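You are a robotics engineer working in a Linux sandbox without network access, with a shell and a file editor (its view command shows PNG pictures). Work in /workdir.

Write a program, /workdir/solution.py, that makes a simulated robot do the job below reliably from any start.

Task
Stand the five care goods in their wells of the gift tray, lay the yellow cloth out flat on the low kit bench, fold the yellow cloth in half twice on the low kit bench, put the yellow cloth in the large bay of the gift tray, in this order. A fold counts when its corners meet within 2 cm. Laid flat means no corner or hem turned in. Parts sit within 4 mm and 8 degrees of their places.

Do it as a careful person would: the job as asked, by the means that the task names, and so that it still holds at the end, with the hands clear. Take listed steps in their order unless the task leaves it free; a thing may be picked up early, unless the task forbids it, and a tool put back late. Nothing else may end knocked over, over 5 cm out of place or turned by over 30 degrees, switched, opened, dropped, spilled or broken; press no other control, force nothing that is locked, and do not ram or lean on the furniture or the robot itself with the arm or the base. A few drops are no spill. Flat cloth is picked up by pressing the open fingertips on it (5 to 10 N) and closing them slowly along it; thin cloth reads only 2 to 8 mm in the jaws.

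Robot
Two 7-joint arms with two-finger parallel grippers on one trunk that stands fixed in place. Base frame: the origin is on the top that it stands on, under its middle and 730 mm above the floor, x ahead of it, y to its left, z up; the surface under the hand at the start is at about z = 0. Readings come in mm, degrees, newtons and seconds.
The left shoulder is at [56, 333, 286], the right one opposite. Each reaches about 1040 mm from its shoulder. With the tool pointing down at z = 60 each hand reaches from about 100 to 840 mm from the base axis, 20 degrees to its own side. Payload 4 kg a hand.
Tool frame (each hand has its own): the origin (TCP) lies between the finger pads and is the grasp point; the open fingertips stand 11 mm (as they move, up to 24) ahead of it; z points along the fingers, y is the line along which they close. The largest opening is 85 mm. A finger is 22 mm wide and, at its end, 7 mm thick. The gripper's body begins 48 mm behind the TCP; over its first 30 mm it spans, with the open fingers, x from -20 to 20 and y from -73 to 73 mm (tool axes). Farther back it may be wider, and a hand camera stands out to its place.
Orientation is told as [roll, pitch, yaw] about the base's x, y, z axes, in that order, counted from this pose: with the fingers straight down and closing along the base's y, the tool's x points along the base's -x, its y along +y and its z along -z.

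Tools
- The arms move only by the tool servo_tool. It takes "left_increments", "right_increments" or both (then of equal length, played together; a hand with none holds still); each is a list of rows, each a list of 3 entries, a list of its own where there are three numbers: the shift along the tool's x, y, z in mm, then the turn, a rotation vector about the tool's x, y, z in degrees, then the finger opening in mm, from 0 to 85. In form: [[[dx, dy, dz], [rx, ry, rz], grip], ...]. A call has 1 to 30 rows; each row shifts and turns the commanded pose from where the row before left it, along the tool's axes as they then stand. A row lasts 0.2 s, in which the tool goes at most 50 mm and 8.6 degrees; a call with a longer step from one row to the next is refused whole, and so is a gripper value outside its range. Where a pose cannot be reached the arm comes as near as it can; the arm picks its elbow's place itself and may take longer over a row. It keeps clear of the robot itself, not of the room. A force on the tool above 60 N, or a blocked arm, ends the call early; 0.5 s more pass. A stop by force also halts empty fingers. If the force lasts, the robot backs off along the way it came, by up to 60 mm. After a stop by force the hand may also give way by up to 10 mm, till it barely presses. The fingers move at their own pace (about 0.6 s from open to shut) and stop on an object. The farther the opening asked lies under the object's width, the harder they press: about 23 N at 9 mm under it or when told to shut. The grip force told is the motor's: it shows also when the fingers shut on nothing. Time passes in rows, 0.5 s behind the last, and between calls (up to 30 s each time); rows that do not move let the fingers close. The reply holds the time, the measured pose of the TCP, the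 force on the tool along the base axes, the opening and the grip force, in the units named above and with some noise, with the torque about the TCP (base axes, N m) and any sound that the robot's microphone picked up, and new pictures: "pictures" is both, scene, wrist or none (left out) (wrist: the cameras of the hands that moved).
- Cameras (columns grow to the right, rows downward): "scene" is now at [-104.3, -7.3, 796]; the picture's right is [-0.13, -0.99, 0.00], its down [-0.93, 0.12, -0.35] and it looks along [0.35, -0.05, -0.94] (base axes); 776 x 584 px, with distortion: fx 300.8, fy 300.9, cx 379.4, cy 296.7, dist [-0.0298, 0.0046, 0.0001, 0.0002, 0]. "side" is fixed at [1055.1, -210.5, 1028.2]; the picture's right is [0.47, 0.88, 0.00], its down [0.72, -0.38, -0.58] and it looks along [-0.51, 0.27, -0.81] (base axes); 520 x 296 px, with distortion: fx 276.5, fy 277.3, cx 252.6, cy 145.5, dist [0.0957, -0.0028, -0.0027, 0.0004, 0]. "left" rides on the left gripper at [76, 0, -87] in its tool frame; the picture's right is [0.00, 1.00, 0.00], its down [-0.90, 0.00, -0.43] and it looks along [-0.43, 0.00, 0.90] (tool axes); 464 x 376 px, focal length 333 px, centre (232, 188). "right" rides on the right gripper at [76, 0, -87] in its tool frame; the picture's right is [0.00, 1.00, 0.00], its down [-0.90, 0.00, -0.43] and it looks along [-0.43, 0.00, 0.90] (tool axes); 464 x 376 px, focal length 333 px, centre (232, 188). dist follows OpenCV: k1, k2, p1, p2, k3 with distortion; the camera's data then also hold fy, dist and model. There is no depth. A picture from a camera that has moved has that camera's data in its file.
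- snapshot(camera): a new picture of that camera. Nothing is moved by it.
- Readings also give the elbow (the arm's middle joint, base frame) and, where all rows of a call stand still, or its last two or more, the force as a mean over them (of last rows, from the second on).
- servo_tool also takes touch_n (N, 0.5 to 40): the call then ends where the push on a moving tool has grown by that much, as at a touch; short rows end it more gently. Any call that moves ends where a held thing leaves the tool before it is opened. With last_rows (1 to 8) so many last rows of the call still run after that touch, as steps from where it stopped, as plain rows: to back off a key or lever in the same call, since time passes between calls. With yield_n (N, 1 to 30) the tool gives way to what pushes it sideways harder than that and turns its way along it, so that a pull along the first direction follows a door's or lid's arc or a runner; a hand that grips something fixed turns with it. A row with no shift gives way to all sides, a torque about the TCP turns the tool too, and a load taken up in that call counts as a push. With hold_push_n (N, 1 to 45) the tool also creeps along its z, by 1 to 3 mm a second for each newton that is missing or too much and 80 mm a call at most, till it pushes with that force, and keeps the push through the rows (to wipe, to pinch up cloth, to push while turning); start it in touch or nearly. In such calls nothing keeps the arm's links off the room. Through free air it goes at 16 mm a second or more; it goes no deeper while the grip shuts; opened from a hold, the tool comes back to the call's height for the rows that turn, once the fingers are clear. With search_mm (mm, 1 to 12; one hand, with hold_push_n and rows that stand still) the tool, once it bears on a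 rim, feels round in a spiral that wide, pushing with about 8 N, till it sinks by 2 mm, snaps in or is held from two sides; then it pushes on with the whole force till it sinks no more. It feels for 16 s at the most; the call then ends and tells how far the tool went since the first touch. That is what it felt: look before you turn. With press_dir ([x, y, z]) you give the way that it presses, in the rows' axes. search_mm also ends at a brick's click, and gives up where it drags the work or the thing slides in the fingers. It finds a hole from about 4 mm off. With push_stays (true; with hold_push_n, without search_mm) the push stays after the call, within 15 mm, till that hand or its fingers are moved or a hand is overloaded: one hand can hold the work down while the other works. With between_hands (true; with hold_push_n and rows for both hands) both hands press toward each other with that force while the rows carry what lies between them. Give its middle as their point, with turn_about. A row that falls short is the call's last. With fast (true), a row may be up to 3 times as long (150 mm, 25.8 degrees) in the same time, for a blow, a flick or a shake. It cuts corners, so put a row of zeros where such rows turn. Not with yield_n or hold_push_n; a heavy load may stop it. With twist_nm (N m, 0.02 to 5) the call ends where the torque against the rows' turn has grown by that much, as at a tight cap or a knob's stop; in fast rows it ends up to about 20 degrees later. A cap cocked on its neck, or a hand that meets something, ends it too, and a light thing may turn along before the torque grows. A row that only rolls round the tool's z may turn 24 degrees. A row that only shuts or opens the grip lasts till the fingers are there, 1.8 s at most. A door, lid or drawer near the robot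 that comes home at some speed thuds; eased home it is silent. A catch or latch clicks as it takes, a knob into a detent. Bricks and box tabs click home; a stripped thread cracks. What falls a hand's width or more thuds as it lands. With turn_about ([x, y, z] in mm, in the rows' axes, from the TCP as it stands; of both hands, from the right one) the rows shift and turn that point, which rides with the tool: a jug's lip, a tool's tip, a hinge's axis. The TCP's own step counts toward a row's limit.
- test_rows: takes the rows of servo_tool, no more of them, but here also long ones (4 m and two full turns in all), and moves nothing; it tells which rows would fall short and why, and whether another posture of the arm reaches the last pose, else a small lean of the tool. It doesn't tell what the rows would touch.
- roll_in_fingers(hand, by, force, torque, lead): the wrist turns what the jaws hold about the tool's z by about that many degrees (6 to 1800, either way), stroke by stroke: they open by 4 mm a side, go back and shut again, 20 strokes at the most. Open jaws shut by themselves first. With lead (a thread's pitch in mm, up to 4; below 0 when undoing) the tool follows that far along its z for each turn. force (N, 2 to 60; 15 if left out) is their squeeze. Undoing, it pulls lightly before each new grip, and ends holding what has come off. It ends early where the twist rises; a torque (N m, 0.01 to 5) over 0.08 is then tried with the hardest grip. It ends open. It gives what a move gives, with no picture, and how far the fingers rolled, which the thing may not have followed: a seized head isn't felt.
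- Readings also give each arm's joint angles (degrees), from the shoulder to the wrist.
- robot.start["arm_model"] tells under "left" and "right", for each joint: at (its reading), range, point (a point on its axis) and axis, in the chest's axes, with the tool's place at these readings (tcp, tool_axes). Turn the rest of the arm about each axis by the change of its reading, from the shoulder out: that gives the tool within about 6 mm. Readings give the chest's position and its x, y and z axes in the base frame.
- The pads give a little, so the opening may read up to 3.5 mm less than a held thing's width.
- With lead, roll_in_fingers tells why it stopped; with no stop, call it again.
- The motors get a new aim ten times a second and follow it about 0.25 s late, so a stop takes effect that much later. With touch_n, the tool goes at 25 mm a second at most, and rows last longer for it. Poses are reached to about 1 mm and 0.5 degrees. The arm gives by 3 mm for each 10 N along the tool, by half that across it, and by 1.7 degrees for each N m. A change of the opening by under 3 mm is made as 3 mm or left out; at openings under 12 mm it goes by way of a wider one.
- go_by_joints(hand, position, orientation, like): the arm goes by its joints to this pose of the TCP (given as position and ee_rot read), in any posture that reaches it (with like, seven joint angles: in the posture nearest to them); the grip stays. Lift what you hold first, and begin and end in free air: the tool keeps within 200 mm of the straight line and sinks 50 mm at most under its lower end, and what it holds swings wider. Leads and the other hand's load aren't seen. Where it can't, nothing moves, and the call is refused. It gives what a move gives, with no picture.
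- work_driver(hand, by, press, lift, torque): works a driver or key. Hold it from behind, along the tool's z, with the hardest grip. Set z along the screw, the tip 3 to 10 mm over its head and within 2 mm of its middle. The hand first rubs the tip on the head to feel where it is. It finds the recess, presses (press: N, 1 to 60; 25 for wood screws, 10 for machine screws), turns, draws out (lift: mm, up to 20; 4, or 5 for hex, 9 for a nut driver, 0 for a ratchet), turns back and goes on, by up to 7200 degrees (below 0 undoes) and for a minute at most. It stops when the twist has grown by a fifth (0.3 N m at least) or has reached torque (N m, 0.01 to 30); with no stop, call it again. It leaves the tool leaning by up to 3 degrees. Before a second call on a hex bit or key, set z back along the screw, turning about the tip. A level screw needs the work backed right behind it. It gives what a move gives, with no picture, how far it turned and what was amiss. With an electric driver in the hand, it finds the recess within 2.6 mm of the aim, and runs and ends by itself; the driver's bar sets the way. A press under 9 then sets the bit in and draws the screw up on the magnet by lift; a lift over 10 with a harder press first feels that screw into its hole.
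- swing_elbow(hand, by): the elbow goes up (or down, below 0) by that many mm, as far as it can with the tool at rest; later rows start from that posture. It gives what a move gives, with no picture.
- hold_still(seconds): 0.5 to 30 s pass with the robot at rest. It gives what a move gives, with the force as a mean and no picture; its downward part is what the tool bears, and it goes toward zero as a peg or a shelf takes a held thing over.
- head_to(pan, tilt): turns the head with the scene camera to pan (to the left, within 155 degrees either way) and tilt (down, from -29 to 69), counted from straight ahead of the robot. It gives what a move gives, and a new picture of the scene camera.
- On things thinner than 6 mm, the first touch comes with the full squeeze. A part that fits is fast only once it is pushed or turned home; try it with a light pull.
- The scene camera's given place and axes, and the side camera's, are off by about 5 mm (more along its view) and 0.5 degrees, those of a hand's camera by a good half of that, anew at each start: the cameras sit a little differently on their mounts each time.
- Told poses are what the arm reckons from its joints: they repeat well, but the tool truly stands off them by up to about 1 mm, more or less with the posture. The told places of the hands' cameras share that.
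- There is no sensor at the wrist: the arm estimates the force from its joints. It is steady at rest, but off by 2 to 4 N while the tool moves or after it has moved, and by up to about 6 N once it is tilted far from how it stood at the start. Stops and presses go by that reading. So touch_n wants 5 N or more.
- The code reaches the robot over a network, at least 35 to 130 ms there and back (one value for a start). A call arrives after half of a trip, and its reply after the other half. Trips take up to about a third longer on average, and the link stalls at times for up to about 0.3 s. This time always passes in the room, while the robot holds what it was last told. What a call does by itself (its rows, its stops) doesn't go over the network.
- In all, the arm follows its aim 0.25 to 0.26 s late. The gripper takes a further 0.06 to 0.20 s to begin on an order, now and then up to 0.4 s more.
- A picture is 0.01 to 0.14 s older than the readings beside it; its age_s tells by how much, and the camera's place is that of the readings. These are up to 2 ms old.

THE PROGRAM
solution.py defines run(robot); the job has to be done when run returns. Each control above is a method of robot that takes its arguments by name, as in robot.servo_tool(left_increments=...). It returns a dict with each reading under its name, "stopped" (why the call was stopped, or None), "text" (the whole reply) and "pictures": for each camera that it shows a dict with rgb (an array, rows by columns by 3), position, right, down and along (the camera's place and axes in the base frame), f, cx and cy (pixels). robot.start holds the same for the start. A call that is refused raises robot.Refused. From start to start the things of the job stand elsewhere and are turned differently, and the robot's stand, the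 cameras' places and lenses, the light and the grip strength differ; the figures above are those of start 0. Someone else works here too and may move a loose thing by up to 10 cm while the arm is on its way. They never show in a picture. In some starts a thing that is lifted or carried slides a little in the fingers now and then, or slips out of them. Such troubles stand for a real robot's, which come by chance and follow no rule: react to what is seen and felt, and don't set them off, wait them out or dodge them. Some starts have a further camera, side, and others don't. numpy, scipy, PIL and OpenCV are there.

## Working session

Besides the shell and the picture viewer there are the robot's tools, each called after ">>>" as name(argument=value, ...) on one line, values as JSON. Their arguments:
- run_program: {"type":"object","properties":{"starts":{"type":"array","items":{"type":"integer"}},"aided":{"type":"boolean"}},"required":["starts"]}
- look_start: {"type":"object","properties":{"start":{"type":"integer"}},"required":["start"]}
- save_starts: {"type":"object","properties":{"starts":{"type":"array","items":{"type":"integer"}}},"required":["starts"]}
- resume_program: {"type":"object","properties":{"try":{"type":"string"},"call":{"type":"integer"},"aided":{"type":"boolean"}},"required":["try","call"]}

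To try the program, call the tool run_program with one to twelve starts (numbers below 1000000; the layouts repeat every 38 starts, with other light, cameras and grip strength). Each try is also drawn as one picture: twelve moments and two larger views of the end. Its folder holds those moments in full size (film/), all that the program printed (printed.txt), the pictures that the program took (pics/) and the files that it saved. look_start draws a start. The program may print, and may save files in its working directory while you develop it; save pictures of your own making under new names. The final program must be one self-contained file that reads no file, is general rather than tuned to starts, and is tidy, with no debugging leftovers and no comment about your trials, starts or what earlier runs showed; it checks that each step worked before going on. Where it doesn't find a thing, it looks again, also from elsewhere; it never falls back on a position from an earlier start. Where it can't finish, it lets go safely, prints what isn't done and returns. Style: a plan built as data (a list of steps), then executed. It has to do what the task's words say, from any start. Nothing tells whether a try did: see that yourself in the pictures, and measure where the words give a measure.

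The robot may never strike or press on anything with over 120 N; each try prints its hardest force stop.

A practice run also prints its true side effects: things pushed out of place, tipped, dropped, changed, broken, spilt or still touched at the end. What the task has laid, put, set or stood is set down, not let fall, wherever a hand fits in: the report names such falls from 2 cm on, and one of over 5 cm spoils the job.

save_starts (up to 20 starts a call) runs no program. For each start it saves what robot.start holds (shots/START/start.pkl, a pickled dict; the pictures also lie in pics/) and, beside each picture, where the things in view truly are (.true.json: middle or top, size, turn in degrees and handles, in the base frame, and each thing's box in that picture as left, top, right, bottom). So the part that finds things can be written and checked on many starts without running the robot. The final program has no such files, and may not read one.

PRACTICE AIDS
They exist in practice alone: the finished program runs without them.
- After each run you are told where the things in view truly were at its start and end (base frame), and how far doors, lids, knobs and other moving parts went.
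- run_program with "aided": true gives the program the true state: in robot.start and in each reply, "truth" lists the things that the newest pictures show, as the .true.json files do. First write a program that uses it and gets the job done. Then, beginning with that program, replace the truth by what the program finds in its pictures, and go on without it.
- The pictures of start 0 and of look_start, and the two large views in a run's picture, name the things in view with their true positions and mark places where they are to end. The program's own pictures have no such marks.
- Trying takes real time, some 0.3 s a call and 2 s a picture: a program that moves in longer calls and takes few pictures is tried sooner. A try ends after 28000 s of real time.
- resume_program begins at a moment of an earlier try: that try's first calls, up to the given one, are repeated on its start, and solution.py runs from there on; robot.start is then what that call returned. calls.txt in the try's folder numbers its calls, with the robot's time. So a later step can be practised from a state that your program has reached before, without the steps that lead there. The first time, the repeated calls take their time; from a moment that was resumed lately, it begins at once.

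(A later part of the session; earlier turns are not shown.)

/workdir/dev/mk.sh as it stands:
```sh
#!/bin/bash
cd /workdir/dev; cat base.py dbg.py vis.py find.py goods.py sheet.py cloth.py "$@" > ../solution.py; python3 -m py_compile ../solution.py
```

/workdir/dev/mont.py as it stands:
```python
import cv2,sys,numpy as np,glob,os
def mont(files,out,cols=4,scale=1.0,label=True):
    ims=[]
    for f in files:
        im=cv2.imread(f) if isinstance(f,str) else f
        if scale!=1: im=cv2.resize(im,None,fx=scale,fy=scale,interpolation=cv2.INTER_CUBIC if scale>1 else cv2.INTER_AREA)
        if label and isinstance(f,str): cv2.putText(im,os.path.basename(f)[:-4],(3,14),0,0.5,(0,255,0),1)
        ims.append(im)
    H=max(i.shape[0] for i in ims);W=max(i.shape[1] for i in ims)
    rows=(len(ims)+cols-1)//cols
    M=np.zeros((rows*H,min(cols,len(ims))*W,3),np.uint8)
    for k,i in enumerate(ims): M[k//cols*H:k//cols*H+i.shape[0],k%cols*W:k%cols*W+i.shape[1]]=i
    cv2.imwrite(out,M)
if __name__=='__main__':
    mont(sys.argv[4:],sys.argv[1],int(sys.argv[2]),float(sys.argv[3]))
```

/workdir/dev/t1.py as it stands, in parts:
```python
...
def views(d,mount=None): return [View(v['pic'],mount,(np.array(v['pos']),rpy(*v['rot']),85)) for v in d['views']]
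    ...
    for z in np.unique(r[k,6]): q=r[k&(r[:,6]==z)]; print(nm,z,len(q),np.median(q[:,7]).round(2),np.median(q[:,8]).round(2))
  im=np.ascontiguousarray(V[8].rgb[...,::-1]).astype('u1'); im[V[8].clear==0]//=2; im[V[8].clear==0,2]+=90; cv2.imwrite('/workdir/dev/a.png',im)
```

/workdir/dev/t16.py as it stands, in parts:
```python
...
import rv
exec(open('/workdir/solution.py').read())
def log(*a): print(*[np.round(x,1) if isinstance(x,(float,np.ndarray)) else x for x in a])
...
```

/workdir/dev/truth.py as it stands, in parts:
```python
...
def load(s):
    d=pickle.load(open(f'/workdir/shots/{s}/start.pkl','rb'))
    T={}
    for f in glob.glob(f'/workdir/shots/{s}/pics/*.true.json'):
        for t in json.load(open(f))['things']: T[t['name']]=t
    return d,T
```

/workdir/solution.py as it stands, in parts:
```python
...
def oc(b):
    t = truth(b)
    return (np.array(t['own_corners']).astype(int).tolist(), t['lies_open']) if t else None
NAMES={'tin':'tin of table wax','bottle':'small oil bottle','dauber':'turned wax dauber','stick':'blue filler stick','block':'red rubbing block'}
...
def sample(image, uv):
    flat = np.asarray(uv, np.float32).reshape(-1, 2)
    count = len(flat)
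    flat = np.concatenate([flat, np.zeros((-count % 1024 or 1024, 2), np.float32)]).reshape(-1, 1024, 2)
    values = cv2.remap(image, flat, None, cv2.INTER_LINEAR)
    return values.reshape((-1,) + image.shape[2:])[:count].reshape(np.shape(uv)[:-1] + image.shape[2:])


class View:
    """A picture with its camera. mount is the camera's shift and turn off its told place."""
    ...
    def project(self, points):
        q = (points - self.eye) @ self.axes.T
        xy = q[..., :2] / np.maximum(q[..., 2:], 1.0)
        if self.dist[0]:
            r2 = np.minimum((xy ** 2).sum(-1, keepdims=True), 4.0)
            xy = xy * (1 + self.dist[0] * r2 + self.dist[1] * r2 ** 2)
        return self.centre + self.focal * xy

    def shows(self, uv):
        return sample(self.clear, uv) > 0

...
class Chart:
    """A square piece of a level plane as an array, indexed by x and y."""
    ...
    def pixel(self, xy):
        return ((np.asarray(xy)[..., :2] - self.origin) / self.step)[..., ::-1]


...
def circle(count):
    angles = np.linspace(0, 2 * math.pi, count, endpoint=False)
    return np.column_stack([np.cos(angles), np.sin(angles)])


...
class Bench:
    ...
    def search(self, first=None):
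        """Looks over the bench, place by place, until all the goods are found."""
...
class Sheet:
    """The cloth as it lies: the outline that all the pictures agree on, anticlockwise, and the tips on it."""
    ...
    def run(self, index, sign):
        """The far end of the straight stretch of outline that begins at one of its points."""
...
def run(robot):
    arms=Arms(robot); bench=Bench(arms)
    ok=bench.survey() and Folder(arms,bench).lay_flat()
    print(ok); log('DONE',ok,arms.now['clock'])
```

>>> run_program(starts=[0,3,5,6,14,17,22,30], aided=true)

```text
start 0: the program ran to its end; ended at 311 s after 102 calls; force stops 0; side effects: none; picture: runs/017_start0/film.png
truly, at the start (base frame, mm): tin of table wax middle [458.0, 497.0, 22.0], turned 179.0 degrees; small oil bottle middle [564.0, 493.0, 17.0], turned -140.0 degrees; turned wax dauber middle [375.0, 619.0, 36.0], turned 57.0 degrees; blue filler stick middle [345.0, 651.0, 33.0], turned -49.0 degrees; red rubbing block middle [421.0, 690.0, 24.0], turned -90.0 degrees; yellow cloth middle [648.0, 372.0, 18.0], its own corners [[719.0, 419.0, 1.0], [616.0, 445.0, 1.0], [555.0, 298.0, 1.0], [738.0, 358.0, 5.0]], 29% lying open; low kit bench top [304.0, 92.0, 0.0], turned -135.0 degrees; large bay of the gift tray top [297.0, 396.0, 6.0], turned -135.0 degrees; care goods board middle [426.0, 592.0, 10.0], turned -136.0 degrees; gift tray middle [322.0, 371.0, 13.0], turned -135.0 degrees
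truly, at the end (base frame, mm): tin of table wax middle [458.0, 497.0, 22.0], turned 179.0 degrees; small oil bottle middle [564.0, 493.0, 17.0], turned -140.0 degrees; turned wax dauber middle [375.0, 619.0, 36.0], turned 57.0 degrees; red rubbing block middle [421.0, 690.0, 24.0], turned -90.0 degrees; yellow cloth middle [393.0, 9.0, 5.0], its own corners [[409.0, -155.0, 2.0], [201.0, 49.0, 1.0], [348.0, -78.0, 2.0], [578.0, 50.0, 11.0]], 59% lying open; low kit bench top [304.0, 92.0, 0.0], turned -135.0 degrees; large bay of the gift tray top [297.0, 396.0, 6.0], turned -135.0 degrees; gift tray middle [322.0, 371.0, 13.0], turned -135.0 degrees
False

start 3: the program ran to its end; ended at 284 s after 100 calls; force stops 1, the hardest at 60 N; side effects: none; picture: runs/017_start3/film.png
truly, at the start (base frame, mm): tin of table wax middle [402.0, 505.0, 22.0], turned 16.0 degrees; small oil bottle middle [583.0, 576.0, 42.0], turned -30.0 degrees; turned wax dauber middle [328.0, 576.0, 36.0], turned -167.0 degrees; blue filler stick middle [521.0, 589.0, 33.0], turned -27.0 degrees; red rubbing block middle [477.0, 638.0, 24.0], turned -1.0 degrees; yellow cloth middle [650.0, 428.0, 19.0], its own corners [[725.0, 500.0, 1.0], [608.0, 488.0, 1.0], [572.0, 379.0, 13.0], [763.0, 394.0, 3.0]], 29% lying open; low kit bench top [304.0, 92.0, 0.0], turned -135.0 degrees; large bay of the gift tray top [297.0, 396.0, 6.0], turned -135.0 degrees; care goods board middle [435.0, 583.0, 10.0], turned -135.0 degrees; gift tray middle [322.0, 371.0, 13.0], turned -135.0 degrees
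truly, at the end (base frame, mm): tin of table wax middle [402.0, 505.0, 22.0], turned 16.0 degrees; small oil bottle middle [583.0, 576.0, 42.0], turned -30.0 degrees; turned wax dauber middle [328.0, 576.0, 36.0], turned -167.0 degrees; blue filler stick middle [521.0, 589.0, 33.0], turned -27.0 degrees; red rubbing block middle [477.0, 638.0, 24.0], turned -1.0 degrees; yellow cloth middle [500.0, -85.0, 8.0], its own corners [[382.0, -234.0, 1.0], [468.0, -5.0, 1.0], [663.0, 25.0, 1.0], [415.0, -73.0, 5.0]], 42% lying open; low kit bench top [304.0, 92.0, 0.0], turned -135.0 degrees; large bay of the gift tray top [297.0, 396.0, 6.0], turned -135.0 degrees
False

start 5: the program ran to its end; ended at 324 s after 116 calls; force stops 0; side effects: none; picture: runs/017_start5/film.png
truly, at the start (base frame, mm): tin of table wax middle [481.0, 463.0, 19.0], turned 117.0 degrees; small oil bottle middle [463.0, 719.0, 42.0], turned 158.0 degrees; turned wax dauber middle [472.0, 581.0, 36.0], turned 100.0 degrees; blue filler stick middle [370.0, 538.0, 33.0], turned 68.0 degrees; red rubbing block middle [509.0, 655.0, 15.0], turned -136.0 degrees; yellow cloth middle [671.0, 348.0, 14.0], its own corners [[759.0, 429.0, 1.0], [618.0, 421.0, 1.0], [557.0, 255.0, 2.0], [739.0, 310.0, 1.0]], 37% lying open; low kit bench top [304.0, 92.0, 0.0], turned -135.0 degrees; large bay of the gift tray top [297.0, 396.0, 6.0], turned -135.0 degrees; care goods board middle [436.0, 576.0, 10.0], turned -133.0 degrees; gift tray middle [322.0, 371.0, 13.0], turned -135.0 degrees
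truly, at the end (base frame, mm): tin of table wax middle [481.0, 463.0, 19.0], turned 117.0 degrees; small oil bottle middle [463.0, 719.0, 42.0], turned 158.0 degrees; turned wax dauber middle [472.0, 581.0, 36.0], turned 100.0 degrees; blue filler stick middle [370.0, 538.0, 33.0], turned 68.0 degrees; red rubbing block middle [509.0, 655.0, 15.0], turned -136.0 degrees; yellow cloth middle [323.0, -90.0, 6.0], its own corners [[221.0, 105.0, 11.0], [414.0, -84.0, 1.0], [393.0, -268.0, 1.0], [337.0, -132.0, 15.0]], 43% lying open; low kit bench top [304.0, 92.0, 0.0], turned -135.0 degrees; large bay of the gift tray top [297.0, 396.0, 6.0], turned -135.0 degrees; gift tray middle [322.0, 371.0, 13.0], turned -135.0 degrees
False

start 6: the program ran to its end; ended at 284 s after 104 calls; force stops 0; side effects: none; picture: runs/017_start6/film.png
truly, at the start (base frame, mm): tin of table wax middle [399.0, 472.0, 22.0], turned -136.0 degrees; small oil bottle middle [473.0, 539.0, 51.0], turned -136.0 degrees; turned wax dauber middle [436.0, 624.0, 36.0], turned -24.0 degrees; blue filler stick middle [337.0, 490.0, 33.0], turned -134.0 degrees; red rubbing block middle [335.0, 650.0, 22.0], turned 24.0 degrees; yellow cloth middle [636.0, 311.0, 16.0], its own corners [[719.0, 371.0, 5.0], [583.0, 370.0, 1.0], [580.0, 312.0, 31.0], [718.0, 260.0, 5.0]], 22% lying open; low kit bench top [269.0, 57.0, 0.0], turned -135.0 degrees; large bay of the gift tray top [262.0, 361.0, 6.0], turned -135.0 degrees; care goods board middle [390.0, 551.0, 10.0], turned -136.0 degrees; gift tray middle [286.0, 336.0, 13.0], turned -135.0 degrees
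truly, at the end (base frame, mm): tin of table wax middle [399.0, 472.0, 22.0], turned -136.0 degrees; small oil bottle middle [473.0, 539.0, 51.0], turned -136.0 degrees; turned wax dauber middle [436.0, 624.0, 36.0], turned -24.0 degrees; blue filler stick middle [337.0, 490.0, 33.0], turned -134.0 degrees; red rubbing block middle [335.0, 650.0, 22.0], turned 24.0 degrees; yellow cloth middle [433.0, -66.0, 6.0], its own corners [[541.0, -126.0, 2.0], [442.0, -243.0, 1.0], [241.0, -52.0, 1.0], [363.0, 17.0, 7.0]], 65% lying open; low kit bench top [269.0, 57.0, 0.0], turned -135.0 degrees; large bay of the gift tray top [262.0, 361.0, 6.0], turned -135.0 degrees; gift tray middle [286.0, 336.0, 13.0], turned -135.0 degrees
False

start 14: the program ran to its end; ended at 335 s after 114 calls; force stops 0; side effects: none; picture: runs/017_start14/film.png
truly, at the start (base frame, mm): tin of table wax middle [557.0, 553.0, 22.0], turned -173.0 degrees; small oil bottle middle [480.0, 637.0, 51.0], turned 32.0 degrees; turned wax dauber middle [366.0, 563.0, 36.0], turned 142.0 degrees; blue filler stick middle [399.0, 597.0, 33.0], turned 3.0 degrees; red rubbing block middle [434.0, 700.0, 21.0], turned -158.0 degrees; yellow cloth middle [623.0, 375.0, 15.0], its own corners [[701.0, 450.0, 3.0], [584.0, 419.0, 1.0], [522.0, 288.0, 1.0], [747.0, 353.0, 3.0]], 35% lying open; low kit bench top [304.0, 92.0, 0.0], turned -135.0 degrees; large bay of the gift tray top [297.0, 396.0, 6.0], turned -135.0 degrees; care goods board middle [448.0, 566.0, 10.0], turned -142.0 degrees; gift tray middle [322.0, 371.0, 13.0], turned -135.0 degrees
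truly, at the end (base frame, mm): tin of table wax middle [557.0, 553.0, 22.0], turned -173.0 degrees; small oil bottle middle [480.0, 637.0, 51.0], turned 32.0 degrees; turned wax dauber middle [366.0, 563.0, 36.0], turned 142.0 degrees; blue filler stick middle [399.0, 597.0, 33.0], turned 3.0 degrees; red rubbing block middle [434.0, 700.0, 21.0], turned -158.0 degrees; yellow cloth middle [321.0, -74.0, 7.0], its own corners [[423.0, -68.0, 19.0], [226.0, 101.0, 26.0], [465.0, -37.0, 2.0], [297.0, -264.0, 8.0]], 51% lying open; low kit bench top [304.0, 92.0, 0.0], turned -135.0 degrees; large bay of the gift tray top [297.0, 396.0, 6.0], turned -135.0 degrees; gift tray middle [322.0, 371.0, 13.0], turned -135.0 degrees
False

start 17: the program ran to its end; ended at 310 s after 116 calls; force stops 1, the hardest at 60 N; side effects: none; picture: runs/017_start17/film.png
truly, at the start (base frame, mm): tin of table wax middle [409.0, 514.0, 22.0], turned 29.0 degrees; small oil bottle middle [583.0, 581.0, 42.0], turned 27.0 degrees; turned wax dauber middle [505.0, 413.0, 14.0], turned 48.0 degrees; blue filler stick middle [464.0, 598.0, 33.0], turned -136.0 degrees; red rubbing block middle [542.0, 646.0, 13.0], turned 23.0 degrees; yellow cloth middle [634.0, 384.0, 16.0], its own corners [[715.0, 446.0, 1.0], [596.0, 433.0, 1.0], [519.0, 257.0, 1.0], [715.0, 322.0, 2.0]], 37% lying open; low kit bench top [304.0, 92.0, 0.0], turned -135.0 degrees; large bay of the gift tray top [297.0, 396.0, 6.0], turned -135.0 degrees; gift tray middle [322.0, 371.0, 13.0], turned -135.0 degrees; care goods board middle [437.0, 578.0, 10.0], turned -136.0 degrees
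truly, at the end (base frame, mm): tin of table wax middle [409.0, 514.0, 22.0], turned 29.0 degrees; small oil bottle middle [583.0, 581.0, 42.0], turned 27.0 degrees; turned wax dauber middle [505.0, 413.0, 14.0], turned 48.0 degrees; blue filler stick middle [464.0, 598.0, 33.0], turned -136.0 degrees; red rubbing block middle [542.0, 646.0, 13.0], turned 23.0 degrees; yellow cloth middle [406.0, -30.0, 2.0], its own corners [[212.0, -97.0, 1.0], [463.0, -200.0, 20.0], [602.0, 31.0, 3.0], [339.0, 154.0, 15.0]], 93% lying open; low kit bench top [304.0, 92.0, 0.0], turned -135.0 degrees; large bay of the gift tray top [297.0, 396.0, 6.0], turned -135.0 degrees; plant table parts board middle [136.0, 69.0, -214.0], turned -135.0 degrees
False

start 22: the program ran to its end; ended at 330 s after 119 calls; force stops 0; side effects: none; picture: runs/017_start22/film.png
truly, at the start (base frame, mm): tin of table wax middle [482.0, 480.0, 19.0], turned 155.0 degrees; small oil bottle middle [604.0, 614.0, 17.0], turned -63.0 degrees; turned wax dauber middle [430.0, 684.0, 36.0], turned -168.0 degrees; blue filler stick middle [478.0, 585.0, 33.0], turned -44.0 degrees; red rubbing block middle [384.0, 508.0, 21.0], turned 57.0 degrees; yellow cloth middle [647.0, 413.0, 16.0], its own corners [[700.0, 495.0, 1.0], [602.0, 433.0, 1.0], [579.0, 312.0, 1.0], [767.0, 420.0, 2.0]], 32% lying open; low kit bench top [304.0, 92.0, 0.0], turned -135.0 degrees; large bay of the gift tray top [297.0, 396.0, 6.0], turned -135.0 degrees; care goods board middle [447.0, 589.0, 10.0], turned -150.0 degrees; gift tray middle [322.0, 371.0, 13.0], turned -135.0 degrees
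truly, at the end (base frame, mm): tin of table wax middle [482.0, 480.0, 19.0], turned 155.0 degrees; small oil bottle middle [604.0, 614.0, 17.0], turned -63.0 degrees; turned wax dauber middle [430.0, 684.0, 36.0], turned -168.0 degrees; blue filler stick middle [478.0, 585.0, 33.0], turned -44.0 degrees; red rubbing block middle [384.0, 508.0, 21.0], turned 57.0 degrees; yellow cloth middle [396.0, -64.0, 2.0], its own corners [[190.0, -78.0, 1.0], [387.0, 142.0, 1.0], [602.0, -54.0, 5.0], [406.0, -264.0, 5.0]], 96% lying open; low kit bench top [304.0, 92.0, 0.0], turned -135.0 degrees; large bay of the gift tray top [297.0, 396.0, 6.0], turned -135.0 degrees
False

start 30: the program ran to its end; ended at 320 s after 117 calls; force stops 0; side effects: none; picture: runs/017_start30/film.png
truly, at the start (base frame, mm): tin of table wax middle [452.0, 464.0, 22.0], turned 153.0 degrees; small oil bottle middle [571.0, 590.0, 42.0], turned -30.0 degrees; turned wax dauber middle [392.0, 604.0, 36.0], turned -70.0 degrees; blue filler stick middle [494.0, 670.0, 24.0], turned 117.0 degrees; red rubbing block middle [296.0, 617.0, 13.0], turned -17.0 degrees; yellow cloth middle [667.0, 394.0, 18.0], its own corners [[714.0, 469.0, 1.0], [629.0, 400.0, 1.0], [611.0, 295.0, 1.0], [769.0, 431.0, 3.0]], 31% lying open; low kit bench top [304.0, 92.0, 0.0], turned -135.0 degrees; large bay of the gift tray top [297.0, 396.0, 6.0], turned -135.0 degrees; care goods board middle [435.0, 570.0, 10.0], turned -134.0 degrees; gift tray middle [322.0, 371.0, 13.0], turned -135.0 degrees
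truly, at the end (base frame, mm): tin of table wax middle [452.0, 464.0, 22.0], turned 153.0 degrees; small oil bottle middle [571.0, 590.0, 42.0], turned -30.0 degrees; turned wax dauber middle [392.0, 604.0, 36.0], turned -70.0 degrees; blue filler stick middle [494.0, 670.0, 24.0], turned 117.0 degrees; red rubbing block middle [296.0, 617.0, 13.0], turned -17.0 degrees; yellow cloth middle [411.0, -48.0, 5.0], its own corners [[214.0, -60.0, 6.0], [405.0, -222.0, 1.0], [612.0, -42.0, 1.0], [388.0, 146.0, 1.0]], 83% lying open; low kit bench top [304.0, 92.0, 0.0], turned -135.0 degrees; large bay of the gift tray top [297.0, 396.0, 6.0], turned -135.0 degrees
False
```

```bash
cd /workdir/dev; cat > sv.py <<'EOF'
import sys,glob,pickle,re,ast; sys.path.insert(0,'/workdir/dev')
exec(open('/workdir/solution.py').read())
from mont import mont
def log(*a): pass
def sheets(run):
    out=[]
    with open(f'/workdir/runs/{run}/sheets.pkl','rb') as f:
        while True:
            try: out.append(pickle.load(f))
            except EOFError: return out
def mk(d): return Sheet([View(p,d['mount'],t) for p,t in d['views']],d['where'])
def ortho(views,mid,half=230,step=1.8,z=2):
    ch=Chart(mid,half,z,step); im=np.zeros(ch.points.shape[:2]+(3,),'f4')
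    for v in views[::-1]:
        uv=v.project(ch.points); k=v.shows(uv); im[k]=sample(v.rgb,uv)[k]
    im=np.ascontiguousarray(im[::-1,::-1,::-1]).astype('u1'); n=len(im)-1
    return im,lambda xy:tuple((n-ch.pixel(xy)).round().astype(int).tolist())
def holds(run):
    out=[];cur=None
    for l in open(f'/workdir/runs/{run}/log.txt'):
        if l.startswith('  SEE'): out.append(None)
        if l.startswith(' HOLD'): cur=l
        if l.startswith('  plan') and 'None' not in l and cur and out: out[-1]=ast.literal_eval(re.search(r'\[\[.*\]\]',cur).group(0)); cur=None
    return out
def draw(run,step=1.8,sel=None):
    ims=[]; H=holds(run)
    for i,d in enumerate(sheets(run)):
        if sel and i not in sel: continue
        s=mk(d); im,px=ortho(s.views,s.middle if s.share>.04 else d['where'],step=step)
        if d['truth']:
            for k,c in enumerate(d['truth']['own_corners']): cv2.putText(im,str(k),tuple(np.add(px(np.array(c)),(-4,4)).tolist()),0,.4,(255,0,0),1)
        for p in (H[i] if i<len(H) and H[i] else []): cv2.circle(im,px(np.array(p)),4,(0,0,255),1)
        cv2.putText(im,f"{run.split('start')[1]}.{i} {s.share:.2f}",(2,12),0,.45,(0,120,0),1); ims.append(im)
    return ims
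if __name__=='__main__':
    from multiprocessing import Pool
    runs=[f'{sys.argv[1]}_start{s}' for s in sys.argv[2:]]
    R=Pool(2).map(draw,runs); n=min(max(map(len,R)),7)
    ims=[]
    for r in R: ims+=r+[0*r[0]]*(-len(r)%n)
    mont(ims,'/workdir/dev/a.png',n)
EOF
export OMP_NUM_THREADS=1 OPENBLAS_NUM_THREADS=1; python3 sv.py 017 0 3 5 6; cp a.png b.png; python3 sv.py 017 14 17 22 30; grep -h "taut\|MISSED" ../runs/017_start{0,3,5,6}/log.txt | cut -c1-200 | sed 's/|l.*F\(\[[^]]*\]\) \(w[0-9.]*\).*|r.*F\(\[[^]]*\]\) \(w[0-9.]*\) g[0-9]*/\1\2 \3\4/' | cut -c1-90
```

```text
  MISSED t111/257 [-2, -1, 1]w0.0 [3, 1, -1]w1.5 
  MISSED t160/385 [-2, 1, 0]w0.0 [0, 0, -2]w2.4 
  MISSED t208/481 [0, 3, 0]w0.0 [0, 1, -2]w2.4 
  MISSED t246/546 |r [268, -39, 65] [0, 0, 158] F[1, 2, -1] w0.0 g0 
  taut 264 264 279 t300/684 [-1, -1, 0]w0.8 [2, 2, -1]w2.8 
  MISSED t140/372 [2, 0, 1]w1.9 [0, 1, 0]w0.0 
  MISSED t186/477 [2, -1, 1]w2.9 [1, 2, -1]w0.0 stopped in row 3 (right hand): the held th
  taut 231 254 264 t273/772 [-3, -4, 1]w1.9 [2, 5, -2]w2.4 
  taut 159 157 166 t110/297 [0, -1, 0]w3.2 [0, 2, -1]w2.4 stopped in row 11 (right hand): 
  taut 158 159 149 t163/430 [2, 0, 0]w2.0 [-2, 2, 0]w2.0 stopped in row 7 (left hand): the
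  MISSED t211/522 [0, 2, -1]w2.0 [0, 0, -1]w0.0 
  taut 278 278 292 t258/639 [0, 0, -1]w2.4 [1, 2, 0]w2.0 
  taut 307 307 322 t314/810 [1, 1, -2]w2.4 [1, 0, 0]w2.0 
  MISSED t55/116 |l [589, 272, 65] [0, 0, -131] F[-1, -1, 0] w0.0 g0 stopped in row 3 (lef
  taut 247 247 261 t134/386 [-1, -2, -1]w1.4 [2, 2, 1]w2.9 
  MISSED t186/513 [-2, -1, 0]w2.2 [1, 1, 0]w0.0 
  taut 159 254 172 t230/642 [-2, -4, 0]w3.2 [4, 4, 1]w1.4 stopped in row 15 (right hand): 
  MISSED t278/776 [-1, -1, -1]w2.2 [2, 2, 0]w0.0 
```

View /workdir/dev/b.png

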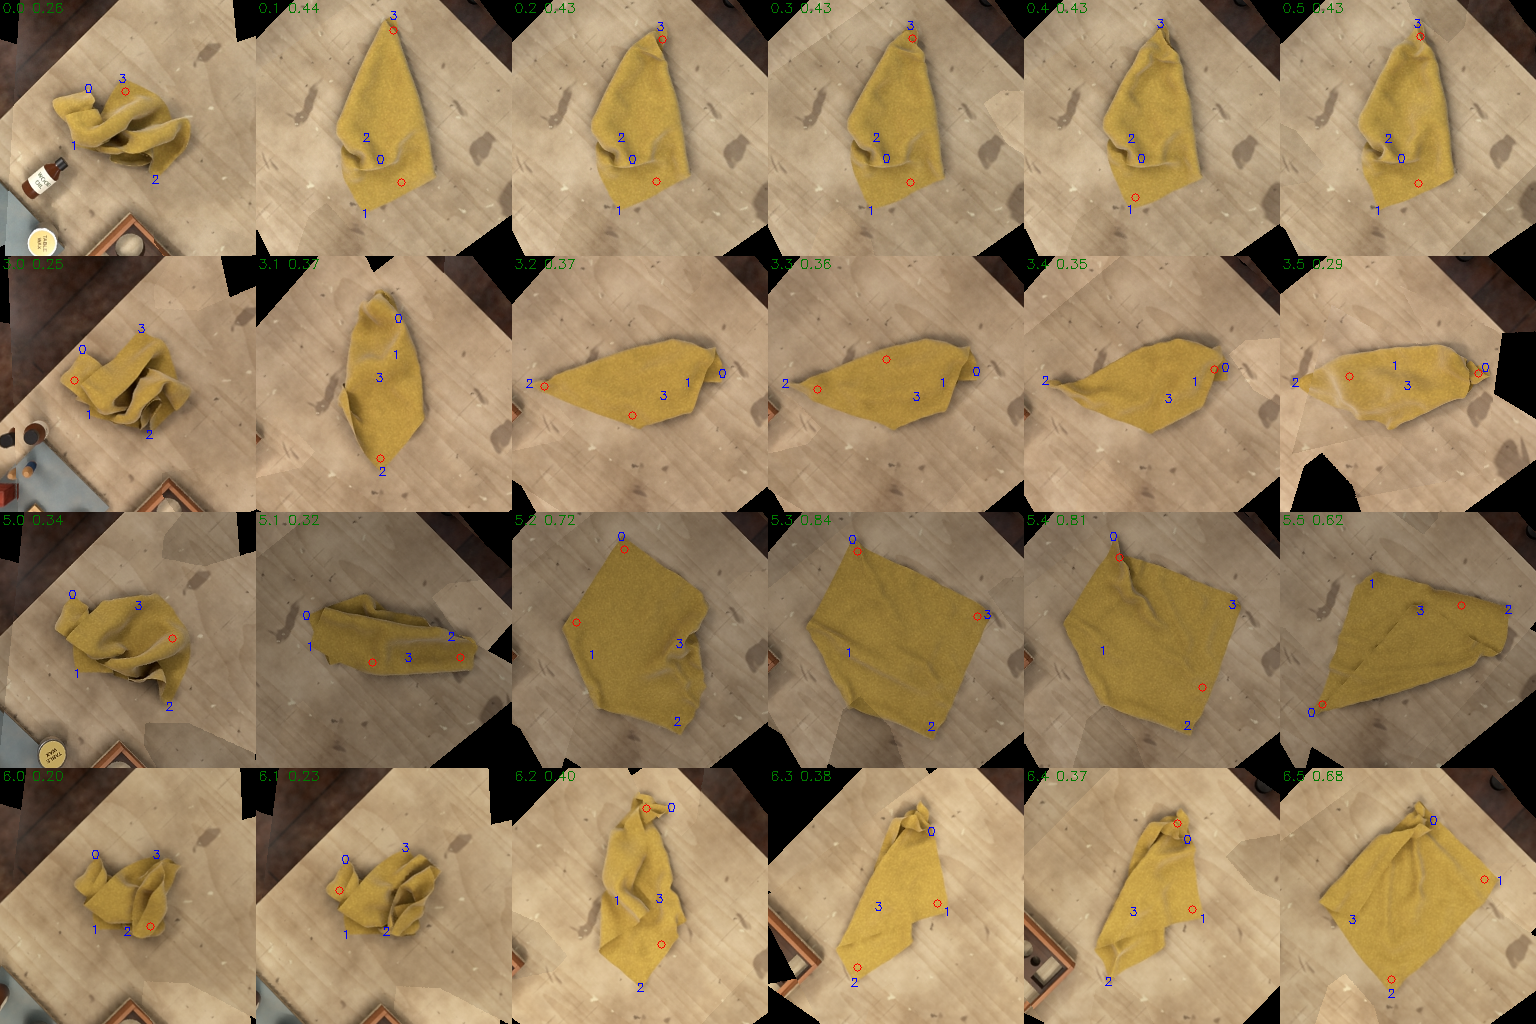

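View /workdir/dev/a.png

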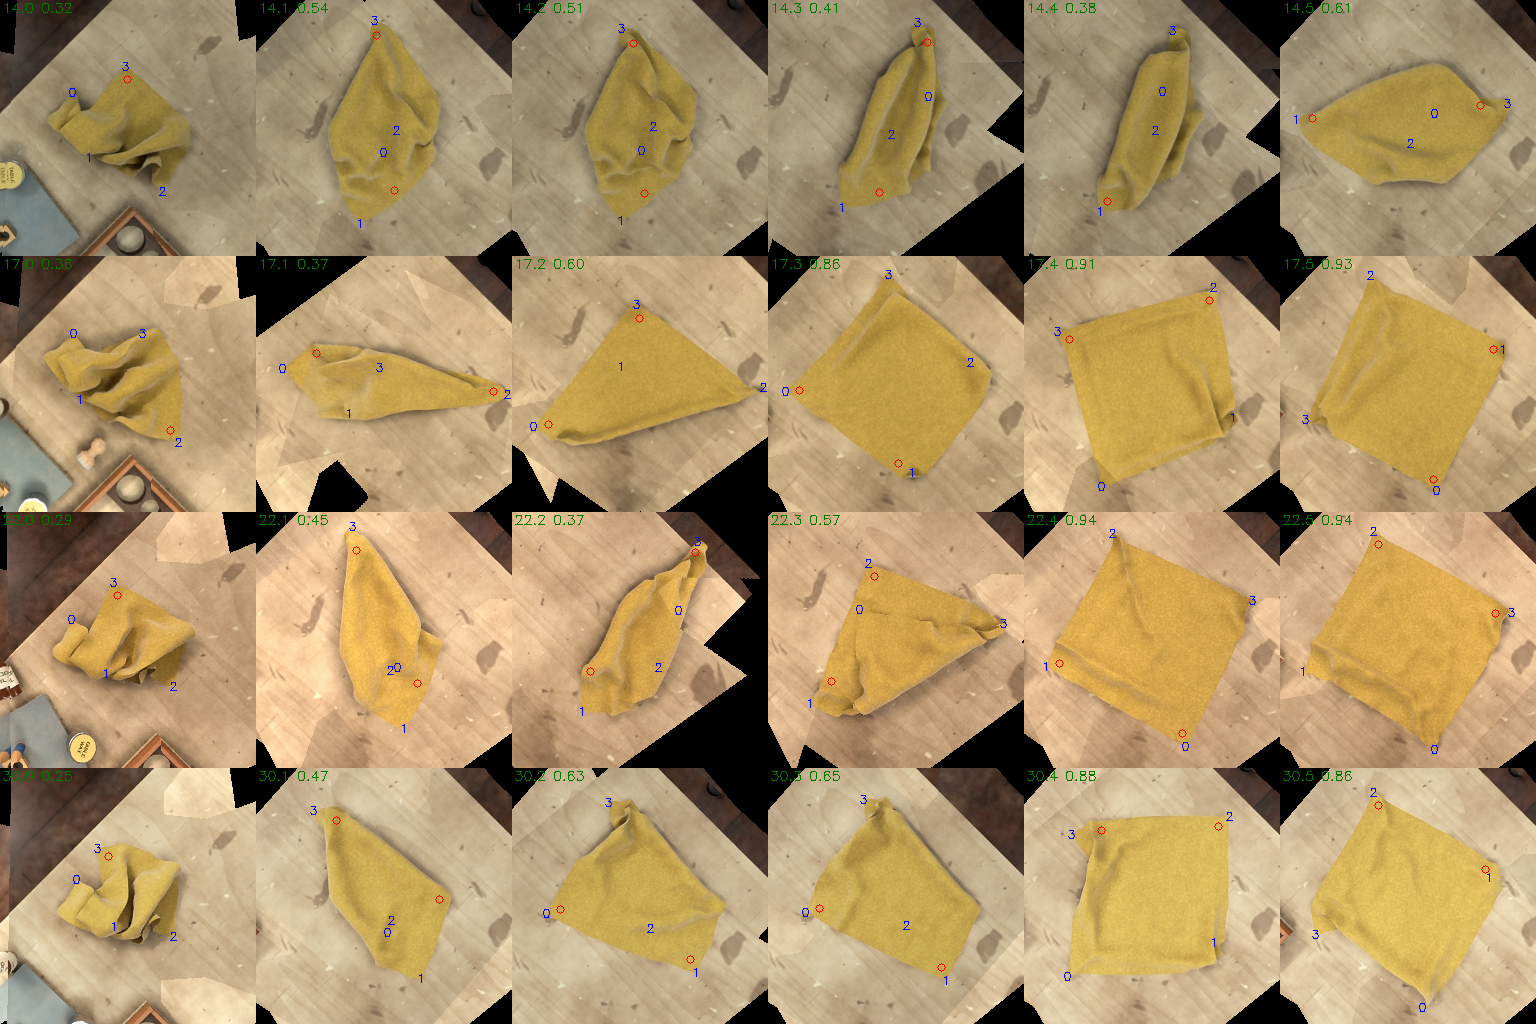

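```bash
cd /workdir; wc -l dev/*.py; cat dev/mk.sh
```

```text
   188 dev/base.py
    72 dev/base0.py
   247 dev/cloth.py
    17 dev/data.py
    40 dev/dbg.py
     4 dev/ed.py
   149 dev/find.py
   403 dev/goods.py
    15 dev/mont.py
    14 dev/rv.py
   108 dev/sheet.py
    41 dev/sv.py
    31 dev/t1.py
    16 dev/t10.py
    30 dev/t11.py
    15 dev/t12.py
     9 dev/t13.py
    13 dev/t14.py
    10 dev/t15.py
    18 dev/t16.py
    12 dev/t2.py
    46 dev/t3.py
    11 dev/t4.py
     8 dev/t5.py
    13 dev/t6.py
    34 dev/t7.py
     9 dev/t8.py
    25 dev/t9.py
     7 dev/truth.py
   380 dev/vis.py
    33 dev/x1.py
    13 dev/x2.py
    22 dev/x3.py
     4 dev/x4.py
     5 dev/x5.py
    66 dev/xlib.py
  2128 total
#!/bin/bash
cd /workdir/dev; cat base.py dbg.py vis.py find.py goods.py sheet.py cloth.py "$@" > ../solution.py; python3 -m py_compile ../solution.py
```

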